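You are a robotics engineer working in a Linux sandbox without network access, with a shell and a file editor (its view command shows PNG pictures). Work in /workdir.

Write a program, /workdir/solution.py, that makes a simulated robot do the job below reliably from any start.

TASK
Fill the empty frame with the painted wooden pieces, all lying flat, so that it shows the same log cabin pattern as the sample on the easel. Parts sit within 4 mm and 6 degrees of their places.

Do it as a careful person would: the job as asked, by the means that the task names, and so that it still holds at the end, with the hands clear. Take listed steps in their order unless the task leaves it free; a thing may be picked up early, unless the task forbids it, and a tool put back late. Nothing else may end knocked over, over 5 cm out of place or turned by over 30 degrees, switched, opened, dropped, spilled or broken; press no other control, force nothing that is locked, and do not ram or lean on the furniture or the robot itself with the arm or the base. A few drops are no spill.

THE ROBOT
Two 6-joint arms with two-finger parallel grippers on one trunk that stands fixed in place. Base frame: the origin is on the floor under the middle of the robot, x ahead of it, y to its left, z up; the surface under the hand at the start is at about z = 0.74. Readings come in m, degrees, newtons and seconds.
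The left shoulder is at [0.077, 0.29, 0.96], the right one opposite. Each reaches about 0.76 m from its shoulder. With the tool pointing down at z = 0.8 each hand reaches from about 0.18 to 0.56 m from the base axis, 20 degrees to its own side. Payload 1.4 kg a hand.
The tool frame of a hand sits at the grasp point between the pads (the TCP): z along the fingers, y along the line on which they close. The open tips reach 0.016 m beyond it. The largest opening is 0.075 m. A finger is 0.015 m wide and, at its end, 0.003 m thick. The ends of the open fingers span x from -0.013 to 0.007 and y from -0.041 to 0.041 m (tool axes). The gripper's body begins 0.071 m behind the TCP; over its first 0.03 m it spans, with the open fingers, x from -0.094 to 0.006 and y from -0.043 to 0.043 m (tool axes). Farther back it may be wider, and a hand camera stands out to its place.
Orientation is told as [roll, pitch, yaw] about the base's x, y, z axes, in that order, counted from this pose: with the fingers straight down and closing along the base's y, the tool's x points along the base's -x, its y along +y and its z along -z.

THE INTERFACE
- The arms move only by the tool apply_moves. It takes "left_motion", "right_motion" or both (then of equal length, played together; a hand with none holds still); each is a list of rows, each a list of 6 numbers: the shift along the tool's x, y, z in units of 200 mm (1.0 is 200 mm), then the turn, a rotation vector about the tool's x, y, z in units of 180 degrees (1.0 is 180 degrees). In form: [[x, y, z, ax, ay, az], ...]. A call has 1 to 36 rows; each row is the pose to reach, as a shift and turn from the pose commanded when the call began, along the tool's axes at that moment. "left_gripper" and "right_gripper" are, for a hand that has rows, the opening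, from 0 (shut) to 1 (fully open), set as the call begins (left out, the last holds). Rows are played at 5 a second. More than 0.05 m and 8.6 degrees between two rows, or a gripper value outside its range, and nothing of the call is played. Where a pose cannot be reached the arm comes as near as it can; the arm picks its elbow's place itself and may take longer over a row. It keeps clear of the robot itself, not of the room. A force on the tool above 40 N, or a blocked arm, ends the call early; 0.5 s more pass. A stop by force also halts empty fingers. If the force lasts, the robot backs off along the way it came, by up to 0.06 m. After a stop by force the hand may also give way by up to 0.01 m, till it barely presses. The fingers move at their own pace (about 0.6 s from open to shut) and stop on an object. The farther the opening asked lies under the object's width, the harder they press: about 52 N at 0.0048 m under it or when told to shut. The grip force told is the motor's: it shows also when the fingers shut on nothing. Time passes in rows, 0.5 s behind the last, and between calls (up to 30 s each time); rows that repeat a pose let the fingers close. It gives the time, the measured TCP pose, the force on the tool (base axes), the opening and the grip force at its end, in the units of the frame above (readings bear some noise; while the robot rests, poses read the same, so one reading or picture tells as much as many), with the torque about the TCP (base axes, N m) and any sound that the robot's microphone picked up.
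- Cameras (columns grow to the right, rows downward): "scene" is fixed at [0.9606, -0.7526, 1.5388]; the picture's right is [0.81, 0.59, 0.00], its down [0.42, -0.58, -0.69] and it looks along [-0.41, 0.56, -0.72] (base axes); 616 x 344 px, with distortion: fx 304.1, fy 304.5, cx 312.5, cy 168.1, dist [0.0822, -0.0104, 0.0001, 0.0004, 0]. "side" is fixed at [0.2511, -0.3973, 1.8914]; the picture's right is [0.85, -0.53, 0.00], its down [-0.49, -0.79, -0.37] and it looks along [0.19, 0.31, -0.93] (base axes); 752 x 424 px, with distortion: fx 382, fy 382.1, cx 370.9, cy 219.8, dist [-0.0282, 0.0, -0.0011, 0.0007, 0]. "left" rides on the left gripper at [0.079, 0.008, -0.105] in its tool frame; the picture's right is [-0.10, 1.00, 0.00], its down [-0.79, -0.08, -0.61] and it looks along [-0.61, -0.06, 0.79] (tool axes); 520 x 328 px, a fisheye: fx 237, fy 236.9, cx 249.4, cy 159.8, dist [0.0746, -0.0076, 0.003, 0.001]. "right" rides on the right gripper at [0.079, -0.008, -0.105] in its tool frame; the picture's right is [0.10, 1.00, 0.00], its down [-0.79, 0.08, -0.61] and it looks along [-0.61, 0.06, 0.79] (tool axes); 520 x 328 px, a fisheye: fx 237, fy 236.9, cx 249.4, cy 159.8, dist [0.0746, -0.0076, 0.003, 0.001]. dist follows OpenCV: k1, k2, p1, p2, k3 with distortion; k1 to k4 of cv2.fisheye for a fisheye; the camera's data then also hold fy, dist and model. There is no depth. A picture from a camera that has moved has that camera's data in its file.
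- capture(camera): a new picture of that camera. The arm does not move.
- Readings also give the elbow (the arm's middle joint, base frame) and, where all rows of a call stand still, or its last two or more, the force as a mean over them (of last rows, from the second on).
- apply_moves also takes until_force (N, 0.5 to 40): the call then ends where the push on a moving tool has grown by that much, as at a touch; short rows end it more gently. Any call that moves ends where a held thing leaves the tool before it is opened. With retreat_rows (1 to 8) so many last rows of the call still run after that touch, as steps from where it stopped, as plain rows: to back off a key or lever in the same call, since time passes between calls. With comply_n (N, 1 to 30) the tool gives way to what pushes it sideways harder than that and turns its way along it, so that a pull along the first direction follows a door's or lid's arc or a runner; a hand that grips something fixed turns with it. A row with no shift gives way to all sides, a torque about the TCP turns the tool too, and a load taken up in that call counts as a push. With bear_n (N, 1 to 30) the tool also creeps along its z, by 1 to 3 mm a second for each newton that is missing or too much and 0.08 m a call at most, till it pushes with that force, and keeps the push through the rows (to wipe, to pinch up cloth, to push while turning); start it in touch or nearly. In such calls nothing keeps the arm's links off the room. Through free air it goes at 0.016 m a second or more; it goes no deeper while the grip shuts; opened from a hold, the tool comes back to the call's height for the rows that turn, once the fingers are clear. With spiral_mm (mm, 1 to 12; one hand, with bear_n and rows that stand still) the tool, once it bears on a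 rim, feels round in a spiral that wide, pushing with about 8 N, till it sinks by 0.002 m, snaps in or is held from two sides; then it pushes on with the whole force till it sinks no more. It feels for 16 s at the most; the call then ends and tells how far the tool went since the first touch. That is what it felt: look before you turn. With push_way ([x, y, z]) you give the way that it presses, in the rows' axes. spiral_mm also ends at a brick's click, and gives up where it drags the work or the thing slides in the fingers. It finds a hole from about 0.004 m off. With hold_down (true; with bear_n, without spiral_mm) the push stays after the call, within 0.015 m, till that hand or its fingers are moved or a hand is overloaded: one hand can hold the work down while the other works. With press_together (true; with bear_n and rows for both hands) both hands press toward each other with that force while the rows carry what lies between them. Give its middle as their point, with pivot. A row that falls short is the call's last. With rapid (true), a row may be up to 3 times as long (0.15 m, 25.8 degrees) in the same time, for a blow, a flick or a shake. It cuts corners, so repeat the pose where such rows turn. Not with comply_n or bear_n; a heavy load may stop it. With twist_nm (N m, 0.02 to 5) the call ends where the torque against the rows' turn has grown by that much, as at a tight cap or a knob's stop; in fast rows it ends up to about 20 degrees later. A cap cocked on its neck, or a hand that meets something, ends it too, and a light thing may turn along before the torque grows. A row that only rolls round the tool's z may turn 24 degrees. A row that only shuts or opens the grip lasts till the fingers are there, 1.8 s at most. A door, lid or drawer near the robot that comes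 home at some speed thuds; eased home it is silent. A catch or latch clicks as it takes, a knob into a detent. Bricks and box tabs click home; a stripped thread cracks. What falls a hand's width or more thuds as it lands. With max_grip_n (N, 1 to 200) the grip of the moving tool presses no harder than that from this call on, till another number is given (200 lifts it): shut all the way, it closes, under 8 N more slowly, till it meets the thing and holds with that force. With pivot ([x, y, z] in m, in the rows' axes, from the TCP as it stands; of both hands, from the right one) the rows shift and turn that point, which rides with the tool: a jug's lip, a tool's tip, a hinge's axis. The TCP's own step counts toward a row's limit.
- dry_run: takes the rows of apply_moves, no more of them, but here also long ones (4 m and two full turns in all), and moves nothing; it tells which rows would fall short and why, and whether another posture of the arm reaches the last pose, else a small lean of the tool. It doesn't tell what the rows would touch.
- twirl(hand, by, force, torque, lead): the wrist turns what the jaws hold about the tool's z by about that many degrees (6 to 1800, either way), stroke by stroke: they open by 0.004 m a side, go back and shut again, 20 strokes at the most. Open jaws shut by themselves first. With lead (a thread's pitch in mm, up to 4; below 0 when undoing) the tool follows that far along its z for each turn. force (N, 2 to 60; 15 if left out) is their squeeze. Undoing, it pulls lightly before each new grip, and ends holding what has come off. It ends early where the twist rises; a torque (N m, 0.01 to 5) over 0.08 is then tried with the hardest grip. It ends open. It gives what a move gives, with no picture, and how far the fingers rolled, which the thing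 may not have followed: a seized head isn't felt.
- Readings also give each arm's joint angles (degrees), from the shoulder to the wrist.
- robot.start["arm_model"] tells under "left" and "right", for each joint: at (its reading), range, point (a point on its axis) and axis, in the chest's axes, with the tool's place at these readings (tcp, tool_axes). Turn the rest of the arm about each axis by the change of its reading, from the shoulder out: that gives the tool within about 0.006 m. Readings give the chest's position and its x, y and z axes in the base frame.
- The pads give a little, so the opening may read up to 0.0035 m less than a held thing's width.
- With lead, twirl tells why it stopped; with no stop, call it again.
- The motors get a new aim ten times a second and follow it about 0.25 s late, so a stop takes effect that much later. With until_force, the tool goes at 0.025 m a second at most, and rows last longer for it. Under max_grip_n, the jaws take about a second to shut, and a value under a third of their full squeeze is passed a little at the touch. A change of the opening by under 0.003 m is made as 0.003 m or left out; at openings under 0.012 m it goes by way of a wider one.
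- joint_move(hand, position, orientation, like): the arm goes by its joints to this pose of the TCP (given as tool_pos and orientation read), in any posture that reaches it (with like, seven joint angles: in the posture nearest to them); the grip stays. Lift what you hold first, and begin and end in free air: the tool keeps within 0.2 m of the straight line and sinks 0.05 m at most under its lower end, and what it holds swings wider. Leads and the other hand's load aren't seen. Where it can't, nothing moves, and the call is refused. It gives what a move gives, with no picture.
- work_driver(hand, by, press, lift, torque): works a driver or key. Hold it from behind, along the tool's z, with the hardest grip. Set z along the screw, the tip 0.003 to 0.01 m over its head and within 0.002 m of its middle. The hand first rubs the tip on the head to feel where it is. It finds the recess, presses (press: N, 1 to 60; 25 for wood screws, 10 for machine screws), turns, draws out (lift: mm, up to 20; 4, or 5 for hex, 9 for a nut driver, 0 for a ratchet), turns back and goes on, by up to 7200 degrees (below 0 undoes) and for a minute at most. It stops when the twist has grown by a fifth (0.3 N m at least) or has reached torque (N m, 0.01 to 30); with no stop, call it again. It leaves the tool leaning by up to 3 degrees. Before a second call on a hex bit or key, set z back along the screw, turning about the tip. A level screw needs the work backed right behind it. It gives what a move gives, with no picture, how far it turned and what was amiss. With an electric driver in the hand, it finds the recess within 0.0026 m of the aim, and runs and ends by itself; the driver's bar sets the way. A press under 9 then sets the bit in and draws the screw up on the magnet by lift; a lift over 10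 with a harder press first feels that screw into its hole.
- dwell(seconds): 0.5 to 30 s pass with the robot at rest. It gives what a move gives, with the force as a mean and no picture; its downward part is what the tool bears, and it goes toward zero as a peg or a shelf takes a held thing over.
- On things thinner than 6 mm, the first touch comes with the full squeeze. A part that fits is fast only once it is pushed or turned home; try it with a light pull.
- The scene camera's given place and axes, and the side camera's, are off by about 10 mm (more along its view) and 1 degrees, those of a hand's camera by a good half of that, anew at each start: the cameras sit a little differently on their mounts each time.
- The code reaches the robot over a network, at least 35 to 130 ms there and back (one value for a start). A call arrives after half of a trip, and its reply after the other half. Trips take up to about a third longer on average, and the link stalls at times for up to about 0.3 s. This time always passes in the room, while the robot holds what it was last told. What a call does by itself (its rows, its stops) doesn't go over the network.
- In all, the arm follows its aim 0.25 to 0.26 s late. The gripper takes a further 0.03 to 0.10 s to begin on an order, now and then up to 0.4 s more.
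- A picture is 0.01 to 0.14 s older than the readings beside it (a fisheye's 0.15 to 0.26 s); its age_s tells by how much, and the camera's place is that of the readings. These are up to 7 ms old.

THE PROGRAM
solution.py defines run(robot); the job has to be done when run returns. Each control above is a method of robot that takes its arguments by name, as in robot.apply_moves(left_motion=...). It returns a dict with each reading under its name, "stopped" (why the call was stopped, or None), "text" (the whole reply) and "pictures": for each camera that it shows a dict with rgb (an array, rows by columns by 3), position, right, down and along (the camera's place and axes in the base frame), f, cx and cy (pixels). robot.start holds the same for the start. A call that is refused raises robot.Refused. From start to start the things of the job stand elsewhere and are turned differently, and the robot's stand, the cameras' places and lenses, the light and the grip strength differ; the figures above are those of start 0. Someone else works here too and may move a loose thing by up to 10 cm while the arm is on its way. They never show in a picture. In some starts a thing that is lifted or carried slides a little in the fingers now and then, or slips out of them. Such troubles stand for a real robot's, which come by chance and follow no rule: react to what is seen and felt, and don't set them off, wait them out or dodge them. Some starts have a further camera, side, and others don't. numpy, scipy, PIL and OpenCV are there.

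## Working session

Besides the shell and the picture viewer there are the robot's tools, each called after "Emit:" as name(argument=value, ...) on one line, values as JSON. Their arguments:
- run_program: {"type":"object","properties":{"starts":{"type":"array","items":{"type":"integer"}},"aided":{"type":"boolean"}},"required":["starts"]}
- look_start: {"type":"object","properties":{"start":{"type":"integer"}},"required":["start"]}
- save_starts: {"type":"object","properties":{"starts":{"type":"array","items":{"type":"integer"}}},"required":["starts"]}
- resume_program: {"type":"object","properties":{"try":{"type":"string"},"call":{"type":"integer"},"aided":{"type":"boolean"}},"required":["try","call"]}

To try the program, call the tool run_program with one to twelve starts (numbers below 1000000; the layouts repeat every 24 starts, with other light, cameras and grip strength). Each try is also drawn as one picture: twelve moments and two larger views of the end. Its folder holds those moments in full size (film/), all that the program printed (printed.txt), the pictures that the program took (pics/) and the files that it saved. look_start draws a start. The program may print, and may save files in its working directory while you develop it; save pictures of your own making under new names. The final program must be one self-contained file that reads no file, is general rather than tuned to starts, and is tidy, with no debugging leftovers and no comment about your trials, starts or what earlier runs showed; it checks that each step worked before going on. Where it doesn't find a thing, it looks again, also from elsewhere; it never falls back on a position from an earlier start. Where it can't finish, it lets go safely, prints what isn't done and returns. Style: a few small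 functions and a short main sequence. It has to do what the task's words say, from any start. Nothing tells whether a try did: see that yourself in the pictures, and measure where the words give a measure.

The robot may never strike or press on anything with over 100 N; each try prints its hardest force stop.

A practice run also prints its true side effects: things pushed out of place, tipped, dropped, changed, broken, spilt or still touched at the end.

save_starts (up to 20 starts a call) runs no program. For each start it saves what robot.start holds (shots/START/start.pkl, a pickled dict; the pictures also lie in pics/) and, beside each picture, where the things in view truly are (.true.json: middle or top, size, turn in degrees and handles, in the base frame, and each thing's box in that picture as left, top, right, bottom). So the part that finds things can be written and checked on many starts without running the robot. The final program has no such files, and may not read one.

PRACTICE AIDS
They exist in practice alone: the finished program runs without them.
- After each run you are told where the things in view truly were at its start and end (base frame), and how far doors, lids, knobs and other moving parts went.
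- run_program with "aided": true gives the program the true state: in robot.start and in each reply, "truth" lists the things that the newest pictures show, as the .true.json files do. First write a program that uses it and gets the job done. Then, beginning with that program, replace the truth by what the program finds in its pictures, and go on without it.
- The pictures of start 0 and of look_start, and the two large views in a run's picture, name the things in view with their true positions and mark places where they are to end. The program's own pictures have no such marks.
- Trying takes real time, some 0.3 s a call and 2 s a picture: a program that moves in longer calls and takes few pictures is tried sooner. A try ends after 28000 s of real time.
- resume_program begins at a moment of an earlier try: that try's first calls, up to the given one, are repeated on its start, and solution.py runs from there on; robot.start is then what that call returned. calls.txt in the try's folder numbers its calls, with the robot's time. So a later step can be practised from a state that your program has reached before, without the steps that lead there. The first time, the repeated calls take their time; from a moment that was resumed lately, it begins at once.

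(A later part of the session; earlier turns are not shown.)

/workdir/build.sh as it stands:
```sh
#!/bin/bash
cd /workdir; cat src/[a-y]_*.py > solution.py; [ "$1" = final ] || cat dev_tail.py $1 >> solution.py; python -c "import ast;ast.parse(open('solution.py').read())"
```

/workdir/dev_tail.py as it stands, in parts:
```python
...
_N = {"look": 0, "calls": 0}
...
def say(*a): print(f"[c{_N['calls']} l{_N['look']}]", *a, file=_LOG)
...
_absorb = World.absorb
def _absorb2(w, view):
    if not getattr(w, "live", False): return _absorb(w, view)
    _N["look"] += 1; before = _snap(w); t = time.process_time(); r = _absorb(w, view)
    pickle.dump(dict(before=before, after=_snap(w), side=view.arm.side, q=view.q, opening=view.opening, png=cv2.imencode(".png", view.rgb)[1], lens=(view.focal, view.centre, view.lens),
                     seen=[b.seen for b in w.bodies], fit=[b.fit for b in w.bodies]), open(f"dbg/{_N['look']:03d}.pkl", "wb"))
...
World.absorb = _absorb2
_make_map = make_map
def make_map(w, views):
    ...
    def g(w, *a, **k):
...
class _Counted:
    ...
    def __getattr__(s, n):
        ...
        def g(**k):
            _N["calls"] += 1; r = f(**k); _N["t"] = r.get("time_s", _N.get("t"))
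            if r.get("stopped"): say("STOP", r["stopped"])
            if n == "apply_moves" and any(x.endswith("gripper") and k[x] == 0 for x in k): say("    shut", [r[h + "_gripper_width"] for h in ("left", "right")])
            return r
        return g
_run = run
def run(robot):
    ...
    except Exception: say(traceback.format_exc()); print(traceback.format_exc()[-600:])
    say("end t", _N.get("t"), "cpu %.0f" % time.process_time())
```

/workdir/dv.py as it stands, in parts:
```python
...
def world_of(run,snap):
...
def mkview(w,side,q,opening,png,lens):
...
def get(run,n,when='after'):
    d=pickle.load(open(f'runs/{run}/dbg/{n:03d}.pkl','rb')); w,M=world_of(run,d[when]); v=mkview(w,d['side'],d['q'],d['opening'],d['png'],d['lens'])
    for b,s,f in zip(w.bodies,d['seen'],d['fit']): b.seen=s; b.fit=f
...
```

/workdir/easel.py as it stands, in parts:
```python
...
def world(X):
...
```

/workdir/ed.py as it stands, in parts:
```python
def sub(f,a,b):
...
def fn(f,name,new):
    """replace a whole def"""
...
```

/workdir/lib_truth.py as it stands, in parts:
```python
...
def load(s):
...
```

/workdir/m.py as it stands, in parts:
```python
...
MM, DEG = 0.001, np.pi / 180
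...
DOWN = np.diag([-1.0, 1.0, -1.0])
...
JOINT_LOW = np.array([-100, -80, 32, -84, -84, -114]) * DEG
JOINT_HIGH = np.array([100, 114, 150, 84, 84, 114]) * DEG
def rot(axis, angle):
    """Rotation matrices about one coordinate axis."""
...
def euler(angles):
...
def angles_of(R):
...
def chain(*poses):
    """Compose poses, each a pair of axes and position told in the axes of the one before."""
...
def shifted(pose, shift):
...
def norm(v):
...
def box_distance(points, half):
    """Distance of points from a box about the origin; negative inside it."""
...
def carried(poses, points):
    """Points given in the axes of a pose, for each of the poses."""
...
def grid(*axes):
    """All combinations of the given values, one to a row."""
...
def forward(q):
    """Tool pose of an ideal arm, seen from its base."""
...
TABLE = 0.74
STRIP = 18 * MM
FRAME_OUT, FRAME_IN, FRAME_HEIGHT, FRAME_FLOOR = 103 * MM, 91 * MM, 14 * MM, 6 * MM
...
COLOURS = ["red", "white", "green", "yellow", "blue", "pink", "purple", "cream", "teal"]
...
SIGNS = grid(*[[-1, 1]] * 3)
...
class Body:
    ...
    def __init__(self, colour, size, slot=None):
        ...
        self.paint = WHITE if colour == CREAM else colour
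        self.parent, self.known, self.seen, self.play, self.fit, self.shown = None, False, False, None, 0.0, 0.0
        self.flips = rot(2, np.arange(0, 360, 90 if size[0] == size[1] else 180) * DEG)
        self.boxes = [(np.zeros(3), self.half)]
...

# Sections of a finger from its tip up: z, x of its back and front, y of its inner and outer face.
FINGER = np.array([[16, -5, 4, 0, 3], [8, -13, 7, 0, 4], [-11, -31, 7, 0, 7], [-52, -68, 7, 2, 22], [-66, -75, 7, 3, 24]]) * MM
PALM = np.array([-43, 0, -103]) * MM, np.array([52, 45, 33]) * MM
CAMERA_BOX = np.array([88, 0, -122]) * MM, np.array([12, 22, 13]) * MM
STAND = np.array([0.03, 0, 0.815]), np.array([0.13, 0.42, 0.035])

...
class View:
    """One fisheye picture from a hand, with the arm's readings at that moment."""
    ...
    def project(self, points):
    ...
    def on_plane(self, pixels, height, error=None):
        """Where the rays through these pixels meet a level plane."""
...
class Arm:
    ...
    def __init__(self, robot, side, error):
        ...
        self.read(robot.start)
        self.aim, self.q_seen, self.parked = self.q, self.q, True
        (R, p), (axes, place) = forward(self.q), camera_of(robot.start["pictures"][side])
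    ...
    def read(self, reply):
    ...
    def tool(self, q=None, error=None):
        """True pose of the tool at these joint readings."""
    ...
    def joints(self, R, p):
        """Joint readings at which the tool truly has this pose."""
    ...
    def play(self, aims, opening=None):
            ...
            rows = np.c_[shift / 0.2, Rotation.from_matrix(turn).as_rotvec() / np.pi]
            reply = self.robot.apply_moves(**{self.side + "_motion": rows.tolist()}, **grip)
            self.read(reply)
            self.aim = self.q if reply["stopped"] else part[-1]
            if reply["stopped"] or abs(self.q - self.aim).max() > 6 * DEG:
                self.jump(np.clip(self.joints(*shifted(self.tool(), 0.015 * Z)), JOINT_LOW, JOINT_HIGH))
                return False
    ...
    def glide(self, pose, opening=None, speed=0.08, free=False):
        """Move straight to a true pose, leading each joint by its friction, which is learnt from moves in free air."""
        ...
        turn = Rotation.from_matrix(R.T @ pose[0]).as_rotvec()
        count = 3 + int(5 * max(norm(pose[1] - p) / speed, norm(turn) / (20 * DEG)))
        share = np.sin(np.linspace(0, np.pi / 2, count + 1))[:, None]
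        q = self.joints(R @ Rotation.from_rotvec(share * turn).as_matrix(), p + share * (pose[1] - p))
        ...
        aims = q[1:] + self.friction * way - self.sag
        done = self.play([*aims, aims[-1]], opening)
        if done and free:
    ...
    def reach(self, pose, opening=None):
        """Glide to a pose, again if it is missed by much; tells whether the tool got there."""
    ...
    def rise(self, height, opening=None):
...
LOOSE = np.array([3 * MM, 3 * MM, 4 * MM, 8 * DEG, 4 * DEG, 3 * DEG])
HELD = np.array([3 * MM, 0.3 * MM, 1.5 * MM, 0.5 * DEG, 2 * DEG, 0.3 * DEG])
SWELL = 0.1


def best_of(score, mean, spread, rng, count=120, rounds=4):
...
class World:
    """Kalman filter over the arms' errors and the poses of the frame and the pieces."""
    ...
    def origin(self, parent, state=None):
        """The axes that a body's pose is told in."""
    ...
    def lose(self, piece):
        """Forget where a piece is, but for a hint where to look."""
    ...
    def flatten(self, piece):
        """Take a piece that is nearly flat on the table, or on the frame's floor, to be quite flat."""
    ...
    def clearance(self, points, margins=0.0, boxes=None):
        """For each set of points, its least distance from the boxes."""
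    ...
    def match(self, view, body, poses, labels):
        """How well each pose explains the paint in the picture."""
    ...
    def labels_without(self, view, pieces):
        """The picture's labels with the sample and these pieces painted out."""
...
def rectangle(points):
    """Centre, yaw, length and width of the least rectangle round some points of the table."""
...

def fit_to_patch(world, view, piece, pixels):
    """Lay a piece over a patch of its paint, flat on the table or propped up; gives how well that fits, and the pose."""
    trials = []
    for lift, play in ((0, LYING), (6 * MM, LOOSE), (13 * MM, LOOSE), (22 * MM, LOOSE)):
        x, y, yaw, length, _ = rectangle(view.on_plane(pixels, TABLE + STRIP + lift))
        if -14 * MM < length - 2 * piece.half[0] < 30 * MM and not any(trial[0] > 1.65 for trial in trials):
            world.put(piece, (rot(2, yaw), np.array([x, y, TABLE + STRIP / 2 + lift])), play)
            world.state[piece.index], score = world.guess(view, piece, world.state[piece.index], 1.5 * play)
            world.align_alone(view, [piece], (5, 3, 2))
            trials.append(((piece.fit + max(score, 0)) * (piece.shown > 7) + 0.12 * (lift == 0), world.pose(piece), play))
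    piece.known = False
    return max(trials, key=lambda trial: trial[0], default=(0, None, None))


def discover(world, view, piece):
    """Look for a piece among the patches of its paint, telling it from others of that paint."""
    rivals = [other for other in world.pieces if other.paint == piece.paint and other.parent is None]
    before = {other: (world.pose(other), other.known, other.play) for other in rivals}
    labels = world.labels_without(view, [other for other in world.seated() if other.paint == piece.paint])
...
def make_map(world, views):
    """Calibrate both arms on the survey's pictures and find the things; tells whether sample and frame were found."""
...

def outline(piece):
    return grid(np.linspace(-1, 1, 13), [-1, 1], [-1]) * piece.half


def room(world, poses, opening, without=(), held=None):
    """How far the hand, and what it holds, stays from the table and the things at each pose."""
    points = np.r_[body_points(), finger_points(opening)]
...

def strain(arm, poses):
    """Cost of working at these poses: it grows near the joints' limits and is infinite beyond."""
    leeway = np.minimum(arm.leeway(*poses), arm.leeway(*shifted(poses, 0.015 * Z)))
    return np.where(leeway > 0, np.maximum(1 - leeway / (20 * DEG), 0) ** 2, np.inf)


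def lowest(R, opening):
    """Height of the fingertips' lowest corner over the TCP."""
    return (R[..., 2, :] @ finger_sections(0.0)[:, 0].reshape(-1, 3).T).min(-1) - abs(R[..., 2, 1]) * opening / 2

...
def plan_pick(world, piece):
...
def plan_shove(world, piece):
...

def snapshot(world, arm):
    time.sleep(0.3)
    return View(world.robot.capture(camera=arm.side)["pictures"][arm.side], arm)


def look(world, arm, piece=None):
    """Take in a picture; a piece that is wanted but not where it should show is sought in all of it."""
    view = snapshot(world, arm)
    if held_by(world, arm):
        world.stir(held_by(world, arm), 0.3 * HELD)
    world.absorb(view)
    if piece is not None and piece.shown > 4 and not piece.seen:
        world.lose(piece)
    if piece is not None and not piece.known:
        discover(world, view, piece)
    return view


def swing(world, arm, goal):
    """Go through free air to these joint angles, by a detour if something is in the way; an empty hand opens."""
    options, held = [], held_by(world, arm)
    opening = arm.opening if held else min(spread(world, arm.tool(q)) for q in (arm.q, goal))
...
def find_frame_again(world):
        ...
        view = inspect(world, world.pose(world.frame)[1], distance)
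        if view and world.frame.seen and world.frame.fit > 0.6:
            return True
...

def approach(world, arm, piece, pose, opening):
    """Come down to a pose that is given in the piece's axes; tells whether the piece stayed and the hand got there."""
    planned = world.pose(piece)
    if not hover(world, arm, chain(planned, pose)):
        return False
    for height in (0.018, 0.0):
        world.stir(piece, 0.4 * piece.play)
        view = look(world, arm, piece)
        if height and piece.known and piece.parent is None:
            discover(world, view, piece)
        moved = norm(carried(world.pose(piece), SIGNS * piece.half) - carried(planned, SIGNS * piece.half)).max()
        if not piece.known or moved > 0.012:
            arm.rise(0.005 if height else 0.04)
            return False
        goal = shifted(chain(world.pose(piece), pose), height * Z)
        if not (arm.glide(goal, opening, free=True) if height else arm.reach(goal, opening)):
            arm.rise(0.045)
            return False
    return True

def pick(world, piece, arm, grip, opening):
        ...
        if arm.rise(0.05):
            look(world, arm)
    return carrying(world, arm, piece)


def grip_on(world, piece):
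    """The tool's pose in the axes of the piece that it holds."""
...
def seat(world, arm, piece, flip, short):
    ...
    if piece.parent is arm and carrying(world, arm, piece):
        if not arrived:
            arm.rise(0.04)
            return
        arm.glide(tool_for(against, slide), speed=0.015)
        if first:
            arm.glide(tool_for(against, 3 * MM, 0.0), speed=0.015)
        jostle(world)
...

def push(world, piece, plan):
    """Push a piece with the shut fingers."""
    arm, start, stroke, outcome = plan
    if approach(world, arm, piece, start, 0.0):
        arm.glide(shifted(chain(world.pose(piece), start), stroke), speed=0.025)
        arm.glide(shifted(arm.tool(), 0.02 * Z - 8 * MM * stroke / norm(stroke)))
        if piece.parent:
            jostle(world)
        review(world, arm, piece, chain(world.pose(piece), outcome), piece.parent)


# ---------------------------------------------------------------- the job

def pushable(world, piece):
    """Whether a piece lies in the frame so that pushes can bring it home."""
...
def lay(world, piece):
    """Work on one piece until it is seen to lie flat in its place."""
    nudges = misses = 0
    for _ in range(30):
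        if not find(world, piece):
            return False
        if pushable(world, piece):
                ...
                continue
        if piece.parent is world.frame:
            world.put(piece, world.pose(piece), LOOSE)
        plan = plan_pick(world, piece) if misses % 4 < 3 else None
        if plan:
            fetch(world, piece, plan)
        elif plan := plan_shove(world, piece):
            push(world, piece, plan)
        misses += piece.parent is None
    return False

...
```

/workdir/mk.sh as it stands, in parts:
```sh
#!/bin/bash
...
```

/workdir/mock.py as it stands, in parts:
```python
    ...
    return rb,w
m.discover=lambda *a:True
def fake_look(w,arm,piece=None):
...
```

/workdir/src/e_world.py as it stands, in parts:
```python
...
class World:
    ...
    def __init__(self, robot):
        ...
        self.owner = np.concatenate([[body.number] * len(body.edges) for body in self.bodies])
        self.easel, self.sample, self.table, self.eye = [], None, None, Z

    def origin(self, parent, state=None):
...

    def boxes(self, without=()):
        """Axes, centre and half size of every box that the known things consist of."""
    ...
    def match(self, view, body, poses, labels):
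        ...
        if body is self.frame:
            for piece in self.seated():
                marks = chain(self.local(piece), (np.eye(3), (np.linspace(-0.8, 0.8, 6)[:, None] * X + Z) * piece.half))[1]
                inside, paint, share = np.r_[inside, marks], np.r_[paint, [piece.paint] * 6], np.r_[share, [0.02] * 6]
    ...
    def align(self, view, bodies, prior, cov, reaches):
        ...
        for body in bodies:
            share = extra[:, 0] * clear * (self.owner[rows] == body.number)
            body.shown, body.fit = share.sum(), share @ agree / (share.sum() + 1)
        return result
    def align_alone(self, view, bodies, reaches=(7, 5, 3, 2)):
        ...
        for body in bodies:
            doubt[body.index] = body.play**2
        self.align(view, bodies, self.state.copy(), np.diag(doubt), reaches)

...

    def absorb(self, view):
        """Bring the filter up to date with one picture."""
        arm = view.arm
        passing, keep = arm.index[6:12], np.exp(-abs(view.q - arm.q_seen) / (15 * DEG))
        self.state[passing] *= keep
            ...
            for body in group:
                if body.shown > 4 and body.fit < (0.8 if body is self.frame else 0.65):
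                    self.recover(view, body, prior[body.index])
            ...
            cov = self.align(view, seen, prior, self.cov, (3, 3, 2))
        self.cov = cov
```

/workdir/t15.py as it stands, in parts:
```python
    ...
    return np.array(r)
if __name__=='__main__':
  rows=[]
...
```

```bash
cd /workdir && cat > e1.py <<'E'
from ed import *
sub('b','STAND = np.array([0.03, 0, 0.815]), np.array([0.13, 0.42, 0.035])','STAND = np.array([0.03, 0, 0.82]), np.array([0.14, 0.43, 0.04])')
sub('b','''        self.parent, self.known, self.seen, self.play, self.fit, self.shown = None, False, False, None, 0.0, 0.0
''','''        self.parent, self.known, self.seen, self.play = None, False, False, None
        self.fit, self.shown, self.proof = 0.0, 0.0, 0.1
''')
sub('e','''        self.easel, self.sample, self.table, self.eye = [], None, None, Z
''','''        self.easel, self.sample, self.table, self.eye, self.focus = [], None, None, Z, None
''')
sub('e','''    def boxes(self''','''    def riders(self, body):
        """The pieces that go wherever this body goes."""
        return [piece for piece in self.pieces if piece.parent is body and piece is not self.focus]

    def boxes(self''')
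sub('e','''            for piece in self.seated():
                marks''','''            for piece in self.riders(body):
                marks''')
sub('e','''            share = extra[:, 0] * clear * (self.owner[rows] == body.number)
''','''            share = extra[:, 0] * clear * np.isin(self.owner[rows], [part.number for part in [body] + self.riders(body)])
''')
sub('e','''            doubt[body.index] = body.play**2
        self.align(view, bodies, self''','''            doubt[body.index] = body.play**2
        self.align(view, bodies + [piece for body in bodies for piece in self.riders(body)], self''')
fn('e','recover','''
    def moved_along(self, body, shifts):
        """A body's pose, shifted along its length by each of these."""
        pose = self.state[body.index]
        return [pose + np.r_[euler(pose[3:]) @ X * shift, 0, 0, 0] for shift in shifts]

    def try_poses(self, view, body, trials, margin):
        """Fit a body from each of these poses, and keep the best if it beats the present one by the margin."""
        best = body.fit + margin, body.fit, body.shown, self.state[body.index]
        for trial in trials:
            self.state[body.index] = trial
            self.align_alone(view, [body], (4, 3, 2))
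            if body.fit > best[0]:
                best = body.fit, body.fit, body.shown, self.state[body.index]
        _, body.fit, body.shown, self.state[body.index] = best

    def recover(self, view, body, mean):
        """Try a pose found by the paint, and poses that take one edge for its neighbour."""
        pose = self.state[body.index]
        guess, score = self.guess(view, body, mean, 2 * body.play)
        trials = [guess] * int(score > 0.3)
        if body is not self.frame:
            trials += self.moved_along(body, [-4 * MM, 4 * MM])
        elif body.shown > 18 and len(self.riders(body)) < 2:
            trials += [pose + np.r_[turn @ X, 0, 0, 0] * (FRAME_OUT - FRAME_IN) for turn in euler(pose[3:]) @ body.flips]
        self.try_poses(view, body, trials, max(0.08, 0.72 - body.fit) if body is self.frame and body.fit > 0.3 else 0.08)
        self.stir(body, abs(self.state[body.index] - pose))

    def check_length(self, view, piece):
        """Weigh a loose piece against the other one of its colour, and swap the two if that one keeps fitting better."""
        for twin in self.pieces:
            if twin.colour == piece.colour and twin is not piece and twin.parent is None and piece.parent is None:
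                saved, twin.known, twin.fit = (self.state[twin.index], twin.known, twin.play), True, 0.0
                self.align_alone(view, [twin][:0])
                piece.known, twin.play = False, piece.play
                self.try_poses(view, twin, self.moved_along(piece, [-STRIP / 2, STRIP / 2]), 0)
                found, piece.known = self.pose(twin), True
                self.state[twin.index], twin.known, twin.play = saved
                piece.proof = min(piece.proof + piece.fit - twin.fit, 0.25)
                if piece.proof < -0.1:
                    play, known = piece.play, twin.known
                    self.put(piece, self.pose(twin), LYING)
                    self.put(twin, found, play)
                    piece.known, piece.seen, piece.proof, twin.proof = known, False, 0.05, 0.05
'''.replace("                self.align_alone(view, [twin][:0])\n",""))
sub('e','''    def absorb(self, view):
        """Bring the filter up to date with one picture."""
        arm = view.arm
''','''    def absorb(self, view, focus=None):
        """Bring the filter up to date with one picture, taking special care over one piece."""
        arm, self.focus = view.arm, focus
''')
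sub('e','''body.fit < (0.8 if body is self.frame else 0.65):''','''body.fit < (0.85 if body is focus else 0.65):''')
sub('e','''        self.cov = cov
''','''        self.cov = cov
''')
E
python e1.py; grep -n "def flatten" -A9 src/e_world.py
```

```text
72:    def flatten(self, piece):
73-        """Take a piece that is nearly flat on the table, or on the frame's floor, to be quite flat."""
74-        off = self.state[piece.index[2:5]] - [(FLOOR if piece.parent else TABLE) + STRIP / 2, 0, 0]
75-        if off[0] + abs(off[1:]) @ piece.half[1::-1] < 4 * MM:
76-            jacobian = np.eye(len(self.state))[piece.index[2:5]]
77-            self.cov = self.correct(self.state.copy(), self.cov, jacobian, -off, LYING[2:5] ** -2)
78-            piece.play = LYING
79-        return piece.play is LYING
80-
81-    def seated(self):
```

```bash
cd /workdir && cat > e2.py <<'E'
from ed import *
fn('e','recover','''
    def recover(self, view, body, mean):
        """Try a pose found by the paint, and poses that take one edge for its neighbour."""
        pose = self.state[body.index]
        guess, score = self.guess(view, body, mean, 2 * body.play)
        slides = [] if body is self.frame else self.moved_along(body, [-4 * MM, 4 * MM])
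        self.try_poses(view, body, [guess] * int(score > 0.3) + slides, 0.08)
        if body is self.frame and body.shown > 18 and len(self.riders(body)) < 2:
            steps = euler(pose[3:]) @ body.flips @ X * (FRAME_OUT - FRAME_IN)
            self.try_poses(view, body, pose + np.c_[steps, 0 * steps], max(0.08, 0.78 - body.fit))
        self.stir(body, abs(self.state[body.index] - pose))
''')
fn('e','check_length','''
    def check_length(self, view, piece):
        """Weigh a loose piece against the other one of its colour; they swap places if that one keeps fitting better."""
        twin = next((other for other in self.pieces if other.colour == piece.colour and other is not piece), None)
        if twin is None or twin.parent or piece.parent:
            return
        before = self.state[twin.index], twin.known, twin.play
        piece.known, twin.known, twin.play, twin.fit = False, True, piece.play, 0.0
        self.try_poses(view, twin, self.moved_along(piece, [-STRIP / 2, STRIP / 2]), 0)
        instead = self.pose(twin), twin.play
        piece.known, self.state[twin.index], twin.known, twin.play = True, *before
        piece.proof = min(piece.proof + piece.fit - twin.fit, 0.25)
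        if piece.proof < -0.1:
            self.put(piece, self.pose(twin), LYING)
            piece.known, piece.seen, piece.proof, twin.proof = twin.known, False, 0.05, 0.05
            self.put(twin, *instead)
''')
sub('e','''body.fit < (0.85 if body is focus else 0.65):''','''body.fit < (0.85 if body is focus else 0.8 if body is self.frame else 0.65):''')
sub('e','''        if off[0] + abs(off[1:]) @ piece.half[1::-1] < 4 * MM:''','''        if 0.6 * off[0] + abs(off[1:]) @ piece.half[1::-1] < 3.5 * MM:''')
E
python e2.py; cat > rp.py <<'E'
from dv import *
from t15 import focus_looks,named
import os
def replay(run,upto=999,hook=None,remap=True):
    w,M=world_of(run,None); last=M['snap']; F={n:(name,ctx) for n,name,ctx in focus_looks(run)}
    if remap:
        w2=World(w.robot)
        for a,b in zip(w2.arms,w.arms): a.given_mount=b.given_mount; a.q=b.q
        w=w2; make_map(w,[mkview(w,*v) for v in M['views']])
    n=0
    while n<upto and os.path.exists(f'runs/{run}/dbg/{n+1:03d}.pkl'):
        n+=1; d=pickle.load(open(f'runs/{run}/dbg/{n:03d}.pkl','rb')); s=d['before']; new=[]; old_w,_=world_of(run,s)
        for a,x in zip(w.arms,s['arms']): a.q,a.opening=x[0],x[2]
        for b,(par,k,play),old in zip(w.bodies,s['b'],last['b']):
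            P={None:None,'frame':w.frame,'right':w.arms[0],'left':w.arms[1]}[par]; x=s['state'][b.index].copy(); ch=abs(x-last['state'][b.index])
            play=None if play is None else LYING if np.allclose(play,LYING) else play
            if k and par==old[0] and play is LYING and old[2] is not None and not np.allclose(old[2],LYING) and ch[:2].max()<3*MM:
                if b.known and not w.flatten(b): w.state[b.index[2:5]]=x[2:5]; b.play=LYING
            elif k and (par!=old[0] or b is not w.frame and ch.max()>1e-9 and (ch[:2].max()>3*MM or not np.allclose(old[2],play))) or k and not b.known:
                w.put(b,chain(w.origin(P),(euler(x[3:]),x[:3])),play,P); new.append(b)
            elif k and b.known: w.stir(b,np.sqrt(np.maximum(np.diag(s['cov'])[b.index]-np.diag(last['cov'])[b.index],0)))
            if not k and not (b.known and b.parent is w.frame): b.known=False; b.parent=None
        v=mkview(w,d['side'],d['q'],d['opening'],d['png'],d['lens']); f=named(w,F[n][0]) if n in F else None; w.absorb(v,f); last=d['after']
        if hook: hook(w,v,n,new,f,F.get(n,(0,''))[1])
    return w,v
def gaps(w,p): return (gaps_of(w,p)[0][:,:2]/MM).ravel()
if __name__=='__main__':
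  for run,top in [x.split(':') for x in sys.argv[1:]]:
    hist={}; ff=[]; jumps=[]; lastf=[None]; unseen=[]; t=time.process_time()
    def hook(w,v,n,new,f,ctx):
        if w.frame.shown>4: ff.append(w.frame.fit)
        x=w.state[w.frame.index[:2]]
        if lastf[0] is not None and norm(x-lastf[0])>3*MM: jumps.append((n,(x/MM).round().tolist(),round(float(w.frame.fit),2)))
        lastf[0]=x
        if ctx=='seat' and not w.frame.seen: unseen.append(n)
        if f and f.parent is w.frame: g=gaps(w,f); hist.setdefault(f,[]).append('%s%s%.0f,%.0f'%('|' if f in new else '',ctx[0] if f.fit>.75 else ctx[0].upper(),g[[0,2]].mean(),g[[1,3]].mean()))
    w,v=replay(run,int(top),hook=hook); print(run,'frame fit',np.percentile(ff,[5,25,50]),'jumps',jumps,'unseen',unseen,'cpu %.0f'%(time.process_time()-t))
    for b,h in hist.items():
        if len(h)>2: print('  ',COLOURS[b.colour],round(2*b.half[0]/MM),' '.join(h),'end',gaps(w,b).round(1))
E
python -c "import off"; (python rp.py 026_start0:219 026_start21:175 > r1.txt 2>&1 & python rp.py 026_start4:175 026_start6:215 > r2.txt 2>&1; wait); cat r1.txt r2.txt | cut -c1-420
```

```text
026_start0 frame fit [0.75 0.84 0.87] jumps [] unseen [] cpu 306
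   purple 144 |s2,3 e3,3 p3,3 P3,3 |p1,1 e1,1 end [ 2.6 -0.9  2.6 -0.2]
   white 36 |s3,1 e3,0 p3,-0 p3,-0 |p0,-0 e0,-0 end [-0.8 -0.6 -0.7 -0.6]
   white 54 |s-2,4 E-1,4 p-1,4 P-1,4 |p-1,1 e-1,1 end [-0.9 -0.6 -0.9 -0.6]
   green 54 |s4,0 E4,1 p4,0 p4,0 |p1,1 E1,1 end [-1.4 -0.3 -1.  -0.3]
   blue 90 |s4,18 e4,18 p4,18 e4,18 p4,18 p5,18 |p2,19 p2,19 P2,19 |P2,-1 E2,-1 end [-0.9  0.  -0.2  0. ]
   cream 162 |s5,3 e5,3 p5,3 P5,3 |p2,3 e3,3 p3,3 P3,3 |p2,3 e2,3 end [1.9 2.5 1.9 2.8]
026_start21 frame fit [0.72 0.82 0.87] jumps [(154, [398.0, -77.0], 0.85)] unseen [] cpu 226
   cream 162 |s4,1 e4,1 P4,1 P4,1 |p2,2 e4,2 e4,1 e4,1 p4,1 P4,1 |p1,1 e3,1 e3,0 e3,1 P3,1 P3,1 |p1,1 e2,1 e2,0 e3,1 end [-0.3  1.5 -0.3  1.1]
   teal 162 |s3,-1 e3,0 e3,1 e3,1 p3,0 p3,0 |p2,0 E1,0 e1,0 |E-1,-1 e1,-0 p1,-0 p1,-0 p1,-0 e1,0 e2,1 e1,1 P1,-0 end [ 1.7 -0.1  0.8 -0.1]
026_start4 frame fit [0.72 0.81 0.86] jumps [(35, [489.0, -145.0], 0.93), (115, [493.0, -144.0], 0.9)] unseen [] cpu 269
   teal 180 |s-8,9 |s1,-0 e1,0 end [ 1.5 -0.4  1.5  0.7]
   purple 144 |s1,3 e1,3 P1,4 P1,4 |P1,1 e1,1 P1,2 P-0,1 |p-1,-1 e0,-1 end [ 0.4 -0.8  0.4  0.6]
   blue 108 |s3,0 e2,0 e2,-1 e1,1 end [-1.7  0.  -1.6  1.5]
   green 72 |s0,1 e-1,2 P-1,2 P-1,2 |P-0,-0 E-1,0 end [-1.6  0.2 -1.6  0.1]
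   green 54 |s3,1 e3,1 p3,0 p3,0 |p1,1 e1,1 end [-0.8 -0.2 -0.2 -0.2]
   pink 126 |s1,4 E1,4 P1,4 P1,4 |P2,2 e0,2 end [-0.4  0.9 -0.4  1.9]
   purple 126 |s-1,3 E-1,1 e-0,1 e-0,1 end [-0.3  0.7 -0.3  0.7]
   cream 162 |s6,1 e6,1 p6,1 P6,1 |p3,1 e5,0 p5,1 P5,1 |P3,2 e4,1 P4,1 P4,1 |P2,1 e3,1 end [2.9 0.6 2.9 1.6]
026_start6 frame fit [0.69 0.81 0.86] jumps [] unseen [] cpu 250
   cream 144 |s58,4 p58,4 p59,3 |p21,3 p21,4 P21,4 |p-0,4 e-0,3 p-0,3 P-0,3 |p1,0 e-0,-0 end [-0.7 -0.1 -0.6 -0.1]
   purple 144 |s1,1 e1,0 F1,1 |e2,-0 end [-0.7 -0.3 -0.7  0.6]
   pink 108 |s40,3 p40,2 p40,2 |p2,2 e2,2 P2,2 P3,2 |P0,2 e-1,2 end [-1.4  0.2 -1.5  0.2]
   yellow 72 |s28,0 p28,0 p28,0 |p-1,0 e-1,1 end [-0.8  0.4 -0.9  0.4]
   cream 162 |s3,1 e3,1 p3,1 P3,1 |p1,1 e2,1 end [-0.1  0.8 -0.1  0.9]
```

```bash
cd /workdir && export OMP_NUM_THREADS=1 OPENBLAS_NUM_THREADS=1 && python - <<'E'
from dv import *
ims=[]
for n in (157,158):
    w,v=get('026_start0',n); p=w.pieces[7]; w.focus=p; pose=w.state[p.index]; out=[]
    labels=w.labels_without(v,[q for q in w.pieces if q is not p and q.known and q.paint==p.paint])
    for s in range(-14,15,2):
        w.state[p.index]=pose; t=w.moved_along(p,[s*MM])[0]; sc=w.match(v,p,t[None],labels)[0]; w.state[p.index]=t; w.align_alone(v,[p],(4,3,2)); out.append('%d:%.2f/%.2f(y%.0f z%.0f)'%(s,sc,p.fit,gaps_of(w,p)[0][:,1].mean()/MM,-gaps_of(w,p)[0][:,2].mean()/MM))
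    print(n,p.play/MM,*out)
    w.state[p.index]=pose; g,sc=w.guess(v,p,pose,2*p.play); print((g-pose)/MM,sc)
    w.state[p.index]=pose
    for b in w.bodies: b.known=b is p
    c=v.project(w.pose(p)[1][None])[0]; sc=4
    im=overlay(w,v,sc); im=cv2.copyMakeBorder(im,400,400,400,400,0); x,y=(c*sc+400).astype(int); ims.append(im[y-330:y+330,x-330:x+330].copy())
tile(ims,2)
E
```

```text
157 [  3.     3.     4.   139.63  69.81  52.36] -14:0.39/0.57(y-14 z0) -12:0.39/0.59(y-13 z1) -10:0.45/0.59(y-12 z1) -8:0.45/0.61(y-7 z0) -6:0.45/0.60(y-6 z1) -4:0.45/0.73(y-2 z0) -2:0.52/0.73(y-1 z1) 0:0.52/0.72(y-1 z2) 2:0.52/0.72(y-0 z3) 4:0.52/0.68(y4 z0) 6:0.52/0.70(y5 z1) 8:0.64/0.86(y8 z1) 10:0.76/0.85(y9 z1) 12:0.76/0.85(y9 z2) 14:0.76/0.79(y9 z1)
[   0.33  -10.16   -2.08  -69.92 -109.68  -10.65] 0.9619193041579084
158 [  3.     3.     4.   139.63  69.81  52.36] -14:0.45/0.71(y-15 z-1) -12:0.52/0.70(y-13 z-0) -10:0.52/0.69(y-13 z-0) -8:0.52/0.57(y-9 z-0) -6:0.52/0.68(y-9 z-0) -4:0.58/0.69(y-5 z0) -2:0.58/0.65(y-5 z-0) 0:0.58/0.65(y-1 z0) 2:0.58/0.72(y-1 z1) 4:0.58/0.72(y-0 z1) 6:0.82/0.60(y3 z0) 8:1.00/0.91(y8 z1) 10:1.00/0.91(y8 z1) 12:0.82/0.91(y8 z1) 14:0.47/0.60(y12 z0)
[ 0.8  -7.93 -2.94 17.53 28.43  8.9 ] 0.9720474966706425
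```

View /workdir/v/a.png

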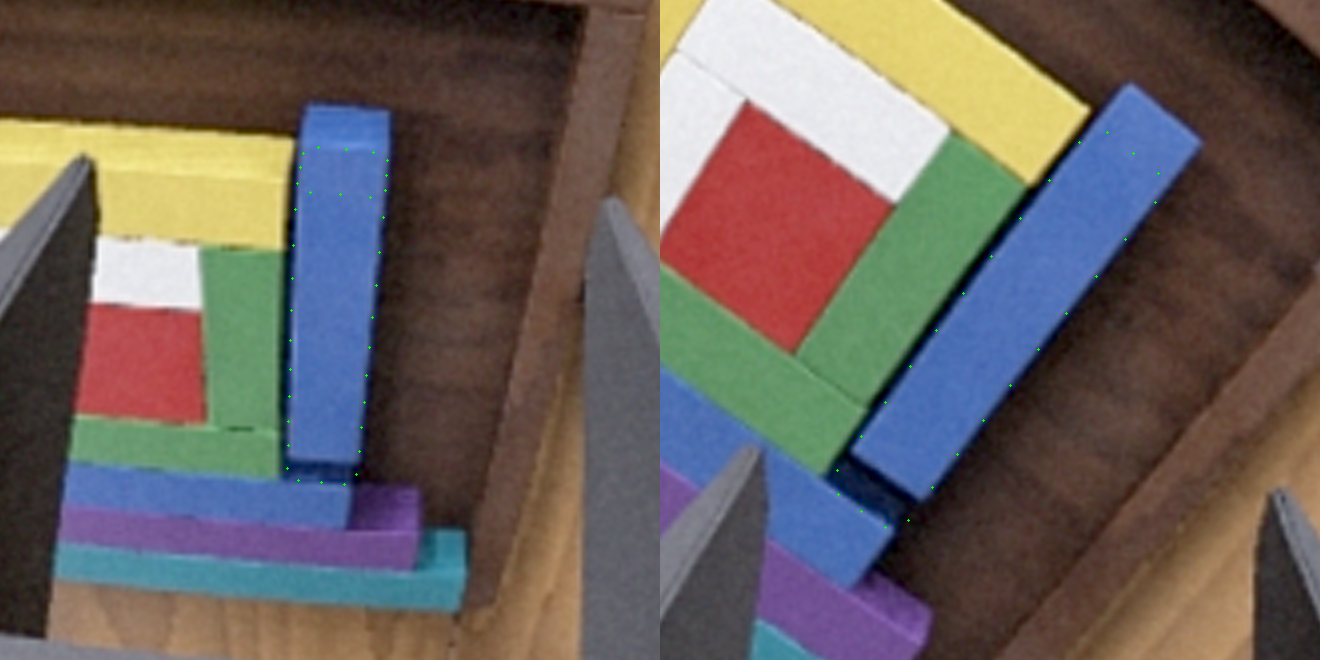

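```bash
cd /workdir && export OMP_NUM_THREADS=1 OPENBLAS_NUM_THREADS=1 && python - <<'E'
from dv import *
for n in (157,158):
  for seed in range(6):
    w,v=get('026_start0',n,'before'); p=w.pieces[7]; w.rng=np.random.default_rng(seed); tp=World.try_poses; out=[]
    def spy(s,view,body,trials,margin):
        f=body.fit; tp(s,view,body,trials,margin)
        if body is p: out.append('%.2f->%.2f y%.0f'%(f,body.fit,gaps_of(w,p)[0][:,1].mean()/MM))
    w.try_poses=lambda *a: spy(w,*a)
    t=time.process_time(); w.absorb(v,p); print(n,out,'final %.2f'%p.fit,gaps_of(w,p)[0].ravel()/MM,'%.2fs'%(time.process_time()-t))
E
```

```text
157 ['0.72->0.81 y5'] final 0.82 [1.57 7.25 0.83 1.91 7.25 0.46] 0.31s
157 ['0.72->0.72 y-1'] final 0.72 [ 1.66 -0.99 -3.79  1.91 -0.87  0.74] 0.31s
157 ['0.72->0.72 y-1'] final 0.72 [ 1.66 -0.99 -3.79  1.91 -0.87  0.74] 0.30s
157 ['0.72->0.72 y-1'] final 0.72 [ 1.66 -0.99 -3.79  1.91 -0.87  0.74] 0.30s
157 ['0.72->0.72 y-1'] final 0.72 [ 1.66 -0.99 -3.79  1.91 -0.87  0.74] 0.30s
157 ['0.72->0.72 y-1'] final 0.72 [ 1.66 -0.99 -3.79  1.91 -0.87  0.74] 0.30s
158 ['0.72->0.89 y8'] final 0.81 [ 1.74  7.96 -3.47  1.94  8.05  0.75] 0.32s
158 ['0.72->0.72 y-1'] final 0.71 [ 1.77 -0.97 -3.7   1.94 -0.85  0.83] 0.32s
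158 ['0.72->0.91 y8'] final 0.91 [ 1.74  7.96 -3.52  1.91  8.06  0.75] 0.32s
158 ['0.72->0.91 y8'] final 0.91 [ 1.71  7.97 -3.02  1.91  8.04  0.56] 0.32s
158 ['0.72->0.92 y8'] final 0.81 [ 1.7   7.97 -3.24  1.93  8.05  0.67] 0.32s
158 ['0.72->0.72 y-1'] final 0.71 [ 1.77 -0.97 -3.7   1.94 -0.85  0.83] 0.31s
```

```bash
cd /workdir && cat > e3.py <<'E'
from ed import *
sub('e','''        slides = [] if body is self.frame else self.moved_along(body, [-4 * MM, 4 * MM])
''','''        slides = self.moved_along(body, SLIDES) if body is self.focus else []
''')
sub('e','SWELL = 0.1\n','SWELL = 0.1\nSLIDES = np.array([-4, 4, -8, 8, -12, 12]) * MM\n')
fn('f','fit_to_patch','''
def fit_to_patch(world, view, piece, pixels):
    """Lay a piece over a patch of its paint, flat on the table or propped up; gives how well that fits, and the pose."""
    trials = []
    for lift, play in ((0, LYING), (6 * MM, LOOSE), (13 * MM, LOOSE), (22 * MM, LOOSE)):
        x, y, yaw, length, _ = rectangle(view.on_plane(pixels, TABLE + STRIP + lift))
        if -14 * MM < length - 2 * piece.half[0] < 30 * MM and not any(trial[0] > 1.65 for trial in trials):
            world.put(piece, (rot(2, yaw), np.array([x, y, TABLE + STRIP / 2 + lift])), play)
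            world.state[piece.index], score = world.guess(view, piece, world.state[piece.index], 1.5 * play)
            world.align_alone(view, [piece], (5, 3, 2))
            world.try_poses(view, piece, world.moved_along(piece, SLIDES[:2]), 0.04)
            pose = world.pose(piece)
            propped = world.clearance(carried(pose, outline(piece)), boxes=world.boxes([piece])) < 4 * MM
            likely = 0.12 if lift == 0 else 0.0 if propped else -0.3
            trials.append(((piece.fit + max(score, 0)) * (piece.shown > 7) + likely, pose, play))
    piece.known = False
    return max(trials, key=lambda trial: trial[0], default=(0, None, None))
''')
fn('g','outline','')
sub('b','''# Sections of a finger''','''def outline(piece):
    """Points along the piece's two lower edges."""
    return grid(np.linspace(-1, 1, 13), [-1, 1], [-1]) * piece.half


# Sections of a finger''')
# arm
sub('d','self.aim, self.q_seen, self.parked = self.q, self.q, True','self.aim, self.q_seen, self.parked, self.failures = self.q, self.q, True, []')
fn('d','leeway','''
    def leeway(self, q):
        """How far these joint angles are from their limits, and from bringing the hand too near the stand."""
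        palm = carried(shifted(forward(q), self.base - STAND[0]), PALM[0] + SIGNS * PALM[1])
        q = q + min(self.error[2] + self.error[8], 0) * np.eye(6)[2]
        return np.minimum(np.minimum(q - JOINT_LOW, JOINT_HIGH - q).min(-1), (box_distance(palm, STAND[1]).min(-1) - 0.02) / 0.1)

    def stretch(self, q):
        """From 0 for a bent arm to 1 for one so straight that it sways."""
        return np.clip((52 * DEG - q[..., 2]) / (20 * DEG), 0, 1)

    def fail(self, pose):
        """Note a pose at which something went wrong, so that the next try is a different one."""
        self.failures.append(self.joints(*pose))
''')
fn('d','jump','''
    def order(self, control, **arguments):
        """Give the robot an order and take its readings; tells whether it was carried out to the end."""
        try:
            reply = control(**arguments)
        except self.robot.Refused as refusal:
            print("The", self.side, "arm refused a move:", refusal)
            return False
        self.read(reply)
        return not reply["stopped"]

    def jump(self, q):
        """Go by the joints through free air; this also fixes the commanded pose."""
        R, p = forward(q)
        done = self.order(self.robot.joint_move, hand=self.side, position=(p + self.base).tolist(),
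                          orientation=(angles_of(R @ DOWN) / DEG).tolist())
        self.aim = q if done else self.q
''')
sub('d','''            reply = self.robot.apply_moves(**{self.side + "_motion": rows.tolist()}, **grip)
            self.read(reply)
            self.aim = self.q if reply["stopped"] else part[-1]
            if reply["stopped"] or abs(self.q - self.aim).max() > 6 * DEG:
''','''            done = self.order(self.robot.apply_moves, **{self.side + "_motion": rows.tolist()}, **grip)
            self.aim = part[-1]
            if not done or abs(self.q - self.aim).max() > (6 + 5 * self.stretch(self.aim)) * DEG:
''')
sub('d','''        count = 3 + int(5 * max(norm(pose[1] - p) / speed, norm(turn) / (20 * DEG)))
''','''        stretch = self.stretch(self.joints(*pose))
        count = 3 + int(5 * max(norm(pose[1] - p) / speed, norm(turn) / (20 * DEG)) + 8 * stretch)
''')
sub('d','done = self.play([*aims, aims[-1]], opening)','done = self.play([*aims] + [aims[-1]] * int(1 + 5 * stretch), opening)')
fn('g','strain','''
def strain(arm, poses):
    """Cost of working at these poses: it grows near the joints' limits and past failures, and is infinite beyond the limits."""
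    q = arm.joints(*poses)
    leeway = np.minimum(arm.leeway(q), arm.leeway(arm.joints(*shifted(poses, 0.015 * Z))))
    cost = np.maximum(1 - leeway / (20 * DEG), 0) ** 2 + 2.5 * arm.stretch(q) ** 2
    cost = cost + sum(2 * np.exp(-(norm(q - failure) / (15 * DEG)) ** 2) for failure in arm.failures)
    return np.where(leeway > 0, cost, np.inf)
''')
fn('h','snapshot','''
def snapshot(world, arm):
    """A picture that is taken once the arm has stopped swaying."""
    for _ in range(3):
        time.sleep(0.3 + 2 * arm.stretch(arm.q))
        view = View(world.robot.capture(camera=arm.side)["pictures"][arm.side], arm)
        sway, arm.q = norm(forward(view.q)[1] - forward(arm.q)[1]), view.q
        if sway < 2 * MM:
            break
    return view
''')
fn('h','look','''
def look(world, arm, piece=None):
    """Take in a picture; a piece that is wanted but not where it should show is sought in all of it."""
    view, held = snapshot(world, arm), held_by(world, arm)
    if held:
        world.stir(held, 0.3 * HELD)
    world.absorb(view, piece or held)
    if piece and piece.seen:
        world.check_length(view, piece)
    elif piece:
        if piece.shown > 4:
            world.lose(piece)
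        if not piece.known:
            discover(world, view, piece)
    return view
''')
fn('h','approach','''
def approach(world, arm, piece, pose, opening):
    """Come down to a pose that is given in the piece's axes; tells whether the piece stayed and the hand got there."""
    planned = world.pose(piece)
    arrived = hover(world, arm, chain(planned, pose))
    for height in (0.018, 0.0):
        if arrived:
            world.stir(piece, 0.4 * piece.play)
            look(world, arm, piece)
            if norm(carried(world.pose(piece), SIGNS * piece.half) - carried(planned, SIGNS * piece.half)).max() > 0.012:
                arm.rise(0.005 if height else 0.04)
                return False
            goal = shifted(chain(world.pose(piece), pose), height * Z)
            arrived = piece.known and (arm.glide(goal, opening, free=True) if height else arm.reach(goal, opening))
    if not arrived:
        arm.fail(chain(planned, pose))
        arm.rise(0.04)
    return arrived
''')
sub('h','''            look(world, arm)
    return carrying(world, arm, piece)
''','''            look(world, arm)
    else:
        arm.fail(arm.tool())
    return carrying(world, arm, piece)
''')
sub('h','''        if not arrived:
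            arm.rise(0.04)
            return
''','''        if not arrived:
            if world.frame.seen:
                arm.fail(tool_for(apart, slide))
            arm.rise(0.04)
            return
''')
fn('h','push','''
def push(world, piece, plan):
    """Push a piece with the shut fingers."""
    arm, start, stroke, outcome = plan
    if approach(world, arm, piece, start, 0.0):
        before, expected = world.pose(piece), chain(world.pose(piece), outcome)
        arm.glide(shifted(chain(before, start), stroke), speed=0.025)
        arm.glide(shifted(arm.tool(), 0.02 * Z - 8 * MM * stroke / norm(stroke)))
        if piece.parent:
            jostle(world)
        review(world, arm, piece, expected, piece.parent)
        if norm(world.pose(piece)[1] - before[1]) < 0.25 * norm(expected[1] - before[1]):
            arm.fail(chain(before, start))
''')
sub('h','''    nudges = misses = 0
    for _ in range(30):''','''    nudges = misses = 0
    for arm in world.arms:
        arm.failures.clear()
    for _ in range(24):''')
sub('h','''        if piece.parent is world.frame:
            world.put(piece, world.pose(piece), LOOSE)
        plan = plan_pick(world, piece) if misses % 4 < 3 else None
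        if plan:
            fetch(world, piece, plan)
        elif plan := plan_shove(world, piece):
            push(world, piece, plan)
        misses += piece.parent is None
''','''        nearly_home = pushable(world, piece)
        if piece.parent is world.frame:
            world.put(piece, world.pose(piece), LOOSE)
        if plan := misses % 5 < 4 and plan_pick(world, piece):
            fetch(world, piece, plan)
        elif plan := not nearly_home and plan_shove(world, piece):
            push(world, piece, plan)
        misses += piece.parent is None
''')
sub('h','world.frame.fit > 0.6:','world.frame.fit > 0.68:')
E
python e3.py && python - <<'E'
s=open('/workdir/dev_tail.py').read()
s=s.replace('def _absorb2(w, view):\n    if not getattr(w, "live", False): return _absorb(w, view)','def _absorb2(w, view, focus=None):\n    if not getattr(w, "live", False): return _absorb(w, view)\n    if _N["look"] > 380: raise RuntimeError("too many looks")')
s=s.replace('r = _absorb(w, view)\n','r = _absorb(w, view, focus)\n')
s=s.replace('''            if r.get("stopped"): say("STOP", r["stopped"])
''','''            if r.get("stopped"): say("STOP", r["stopped"])
            odd = {x: r[x] for x in r if not x.startswith(("left_", "right_", "chest", "time_s")) and x not in ("stopped", "text", "pictures")}
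            if odd: say("    odd", odd)
''')
s=s.replace('_make_map = make_map','''_check = World.check_length
def _check2(w, view, piece):
    _check(w, view, piece)
    if not piece.seen: say("note swap", piece)
World.check_length = _check2
_make_map = make_map''')
open('/workdir/dev_tail.py','w').write(s)
s=open('/workdir/mock.py').read()
s=s.replace("m.discover=lambda *a:True","m.discover=lambda *a:True")
open('/workdir/mock.py','w').write(s)
E
grep -n "leeway" src/*.py | cut -c1-120; export OMP_NUM_THREADS=1 OPENBLAS_NUM_THREADS=1; time ./mk.sh
```

```text
src/d_arm.py:61:    def leeway(self, q):
src/g_plan.py:32:    leeway = np.minimum(arm.leeway(q), arm.leeway(arm.joints(*shifted(poses, 0.015 * Z))))
src/g_plan.py:33:    cost = np.maximum(1 - leeway / (20 * DEG), 0) ** 2 + 2.5 * arm.stretch(q) ** 2
src/g_plan.py:35:    return np.where(leeway > 0, cost, np.inf)
0 t977 cpu7 cre144:~-40/0RS pin108:~40/17RS tea162:~-50/0RS
1 t1144 cpu13 tea180:~0/-22RS cre144:RS110nnn pin108:S90nnn yel72:S70nn whi36:S50nn tea162:~0/-12S
2 t1063 cpu9 cre144:S50nn pur144:~-20/11RS pin108:S30n red36:~0/50R<4>S gre54:~0/12RS
3 t834 cpu6 red36:~-0/-40RS tea162:~-20/-11S
4 t903 cpu7 red36:~0/30S
5 t936 cpu7 pin108:~-50/8RS gre72:~-50/0RS red36:~0/30S whi54:~10/-12RS cre162:~-40/0RSn
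6 t1287 cpu12 cre144:(52)d~40/9RS70nn pur144:~-50/0RS pin108:~-40/0RS40n yel72:RS20n yel90:(52)d~-20/-11RS
7 t1129 cpu10 cre144:S50nn pin108:RS30n whi36:~50/0RS blu90:(60)d~-30/19S
8 t1154 cpu13 cre144:S100nnn pin108:S90nnn blu108:~50/0RS yel72:S40n whi36:RS20n pur126:~40/17RS
9 t1234 cpu13 tea180:~-40/-17RS cre144:S100nnn pin108:~0/-12RS60nn blu108:(60)d~40/9RS yel72:~10/-12S70nn whi36:~10/12RS30n
10 t823 cpu7 pin108:~30/19<2>S
11 t1164 cpu14 cre144:S90nnn pin108:RS60nn yel72:S50nn whi36:RS30n red36:~-0/-40RS whi54:(52)dS cre162:~-40/0RSn
12 t1045 cpu10 cre144:S50nn pin108:S40n blu108:~40/0RS gre72:~10/-12RS red36:~-0/-20S yel90:~0/-12RS
13 t988 cpu9 cre144:S50nn pur126:(60)d~-40/0RS
14 t1202 cpu11 cre144:RS70nn pur144:~-10/-12RS pin108:S60nn yel72:RS40n whi36:S20n yel90:~-20/-11RS
15 t906 cpu8 cre144:~50/-8RS gre72:(60)d~-50/0RS red36:~-0/-30S whi54:~-40/0RS gre54:(52)dS blu90:~-50/14RS
16 t1173 cpu12 cre144:S80nn pin108:~40/9RS60nn yel72:S40n gre72:~-10/-12RS whi36:~-50/0RS20n pur126:~-40/0RS
17 t1006 cpu8 cre144:S40n pin126:~20/11RS tea162:~0/-12S
18 t982 cpu8 blu108:~-10/-12RS whi36:(60)d~-50/-8RS red36:~0/40RS whi54:~0/-22S
19 t951 cpu8 cre144:~-50/-8RS30n gre72:~-50/0RS
20 t1320 cpu15 cre144:S130nnnn pin108:S110nnn yel72:RS90nnn whi36:~-50/0RS80nn
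21 t825 cpu6 blu108:~0/12S red36:~-0/-20S tea162:~-20/-11S
22 t984 cpu7 blu90:~-20/-21S pin126:~-0/-22RS
23 t1098 cpu8 tea180:<-10>RS red36:~-0/-50RS whi54:~50/0RS tea162:~-40/0RS
real	2m1.806s
user	3m50.898s
sys	0m0.816s
```

```bash
cd /workdir && cat t11.py | head -30; export OMP_NUM_THREADS=1 OPENBLAS_NUM_THREADS=1; python t11.py 23 2>&1 | tail -12 | cut -c1-250
```

```text
from mock import *
import mock
np.set_printoptions(precision=3,suppress=True)
rb,w=setup(int(sys.argv[1])); W[0]=w
pl=Arm.play
def play(a,aims,opening=None):
    if len(aims)<=4 and abs(aims[-1]-a.aim).max()>.2:
        st=np.array([a.aim,*aims]); path=np.concatenate([np.linspace(x,y,14) for x,y in zip(st,st[1:])])
        g=room(w,a.tool(path),WIDEST,held=held_by(w,a))
        if g.min()<0:
            print(a.side,held_by(w,a),(g/MM).round()); k=g.argmin(); R,p=a.tool(path[k]); print(p,R[:,2],R[:,0],(st/DEG).round())
            pts=carried((R,p),np.r_[body_points(),finger_points(WIDEST)])
            for n,b in enumerate(w.boxes()):
                d=box_distance((pts-b[1])@b[0],b[2])
                if d.min()<.004: print(' box',n,d.min(),d.argmin(),len(body_points()))
    return pl(a,aims,opening)
Arm.play=play
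for n in ORDER: m.lay(w,w.pieces[n])
right teal piece of 180 mm [-10.  -6.  -0.   7.  14.  22.  31.  40.  50.  52.  53.  53.  54.  55.  55.  55.  55.  55.  55.  55.  55.  55.  55.  55.  55.  55.  55.  55.]
[ 0.232 -0.024  0.816] [-0.173  0.012 -0.985] [-0.982  0.07   0.174] [[ 48.  32. 105.  49.  -8.  52.]
 [ 49.  53.  68.  70.   2. -10.]
 [ 49.  53.  68.  70.   2. -10.]]
```

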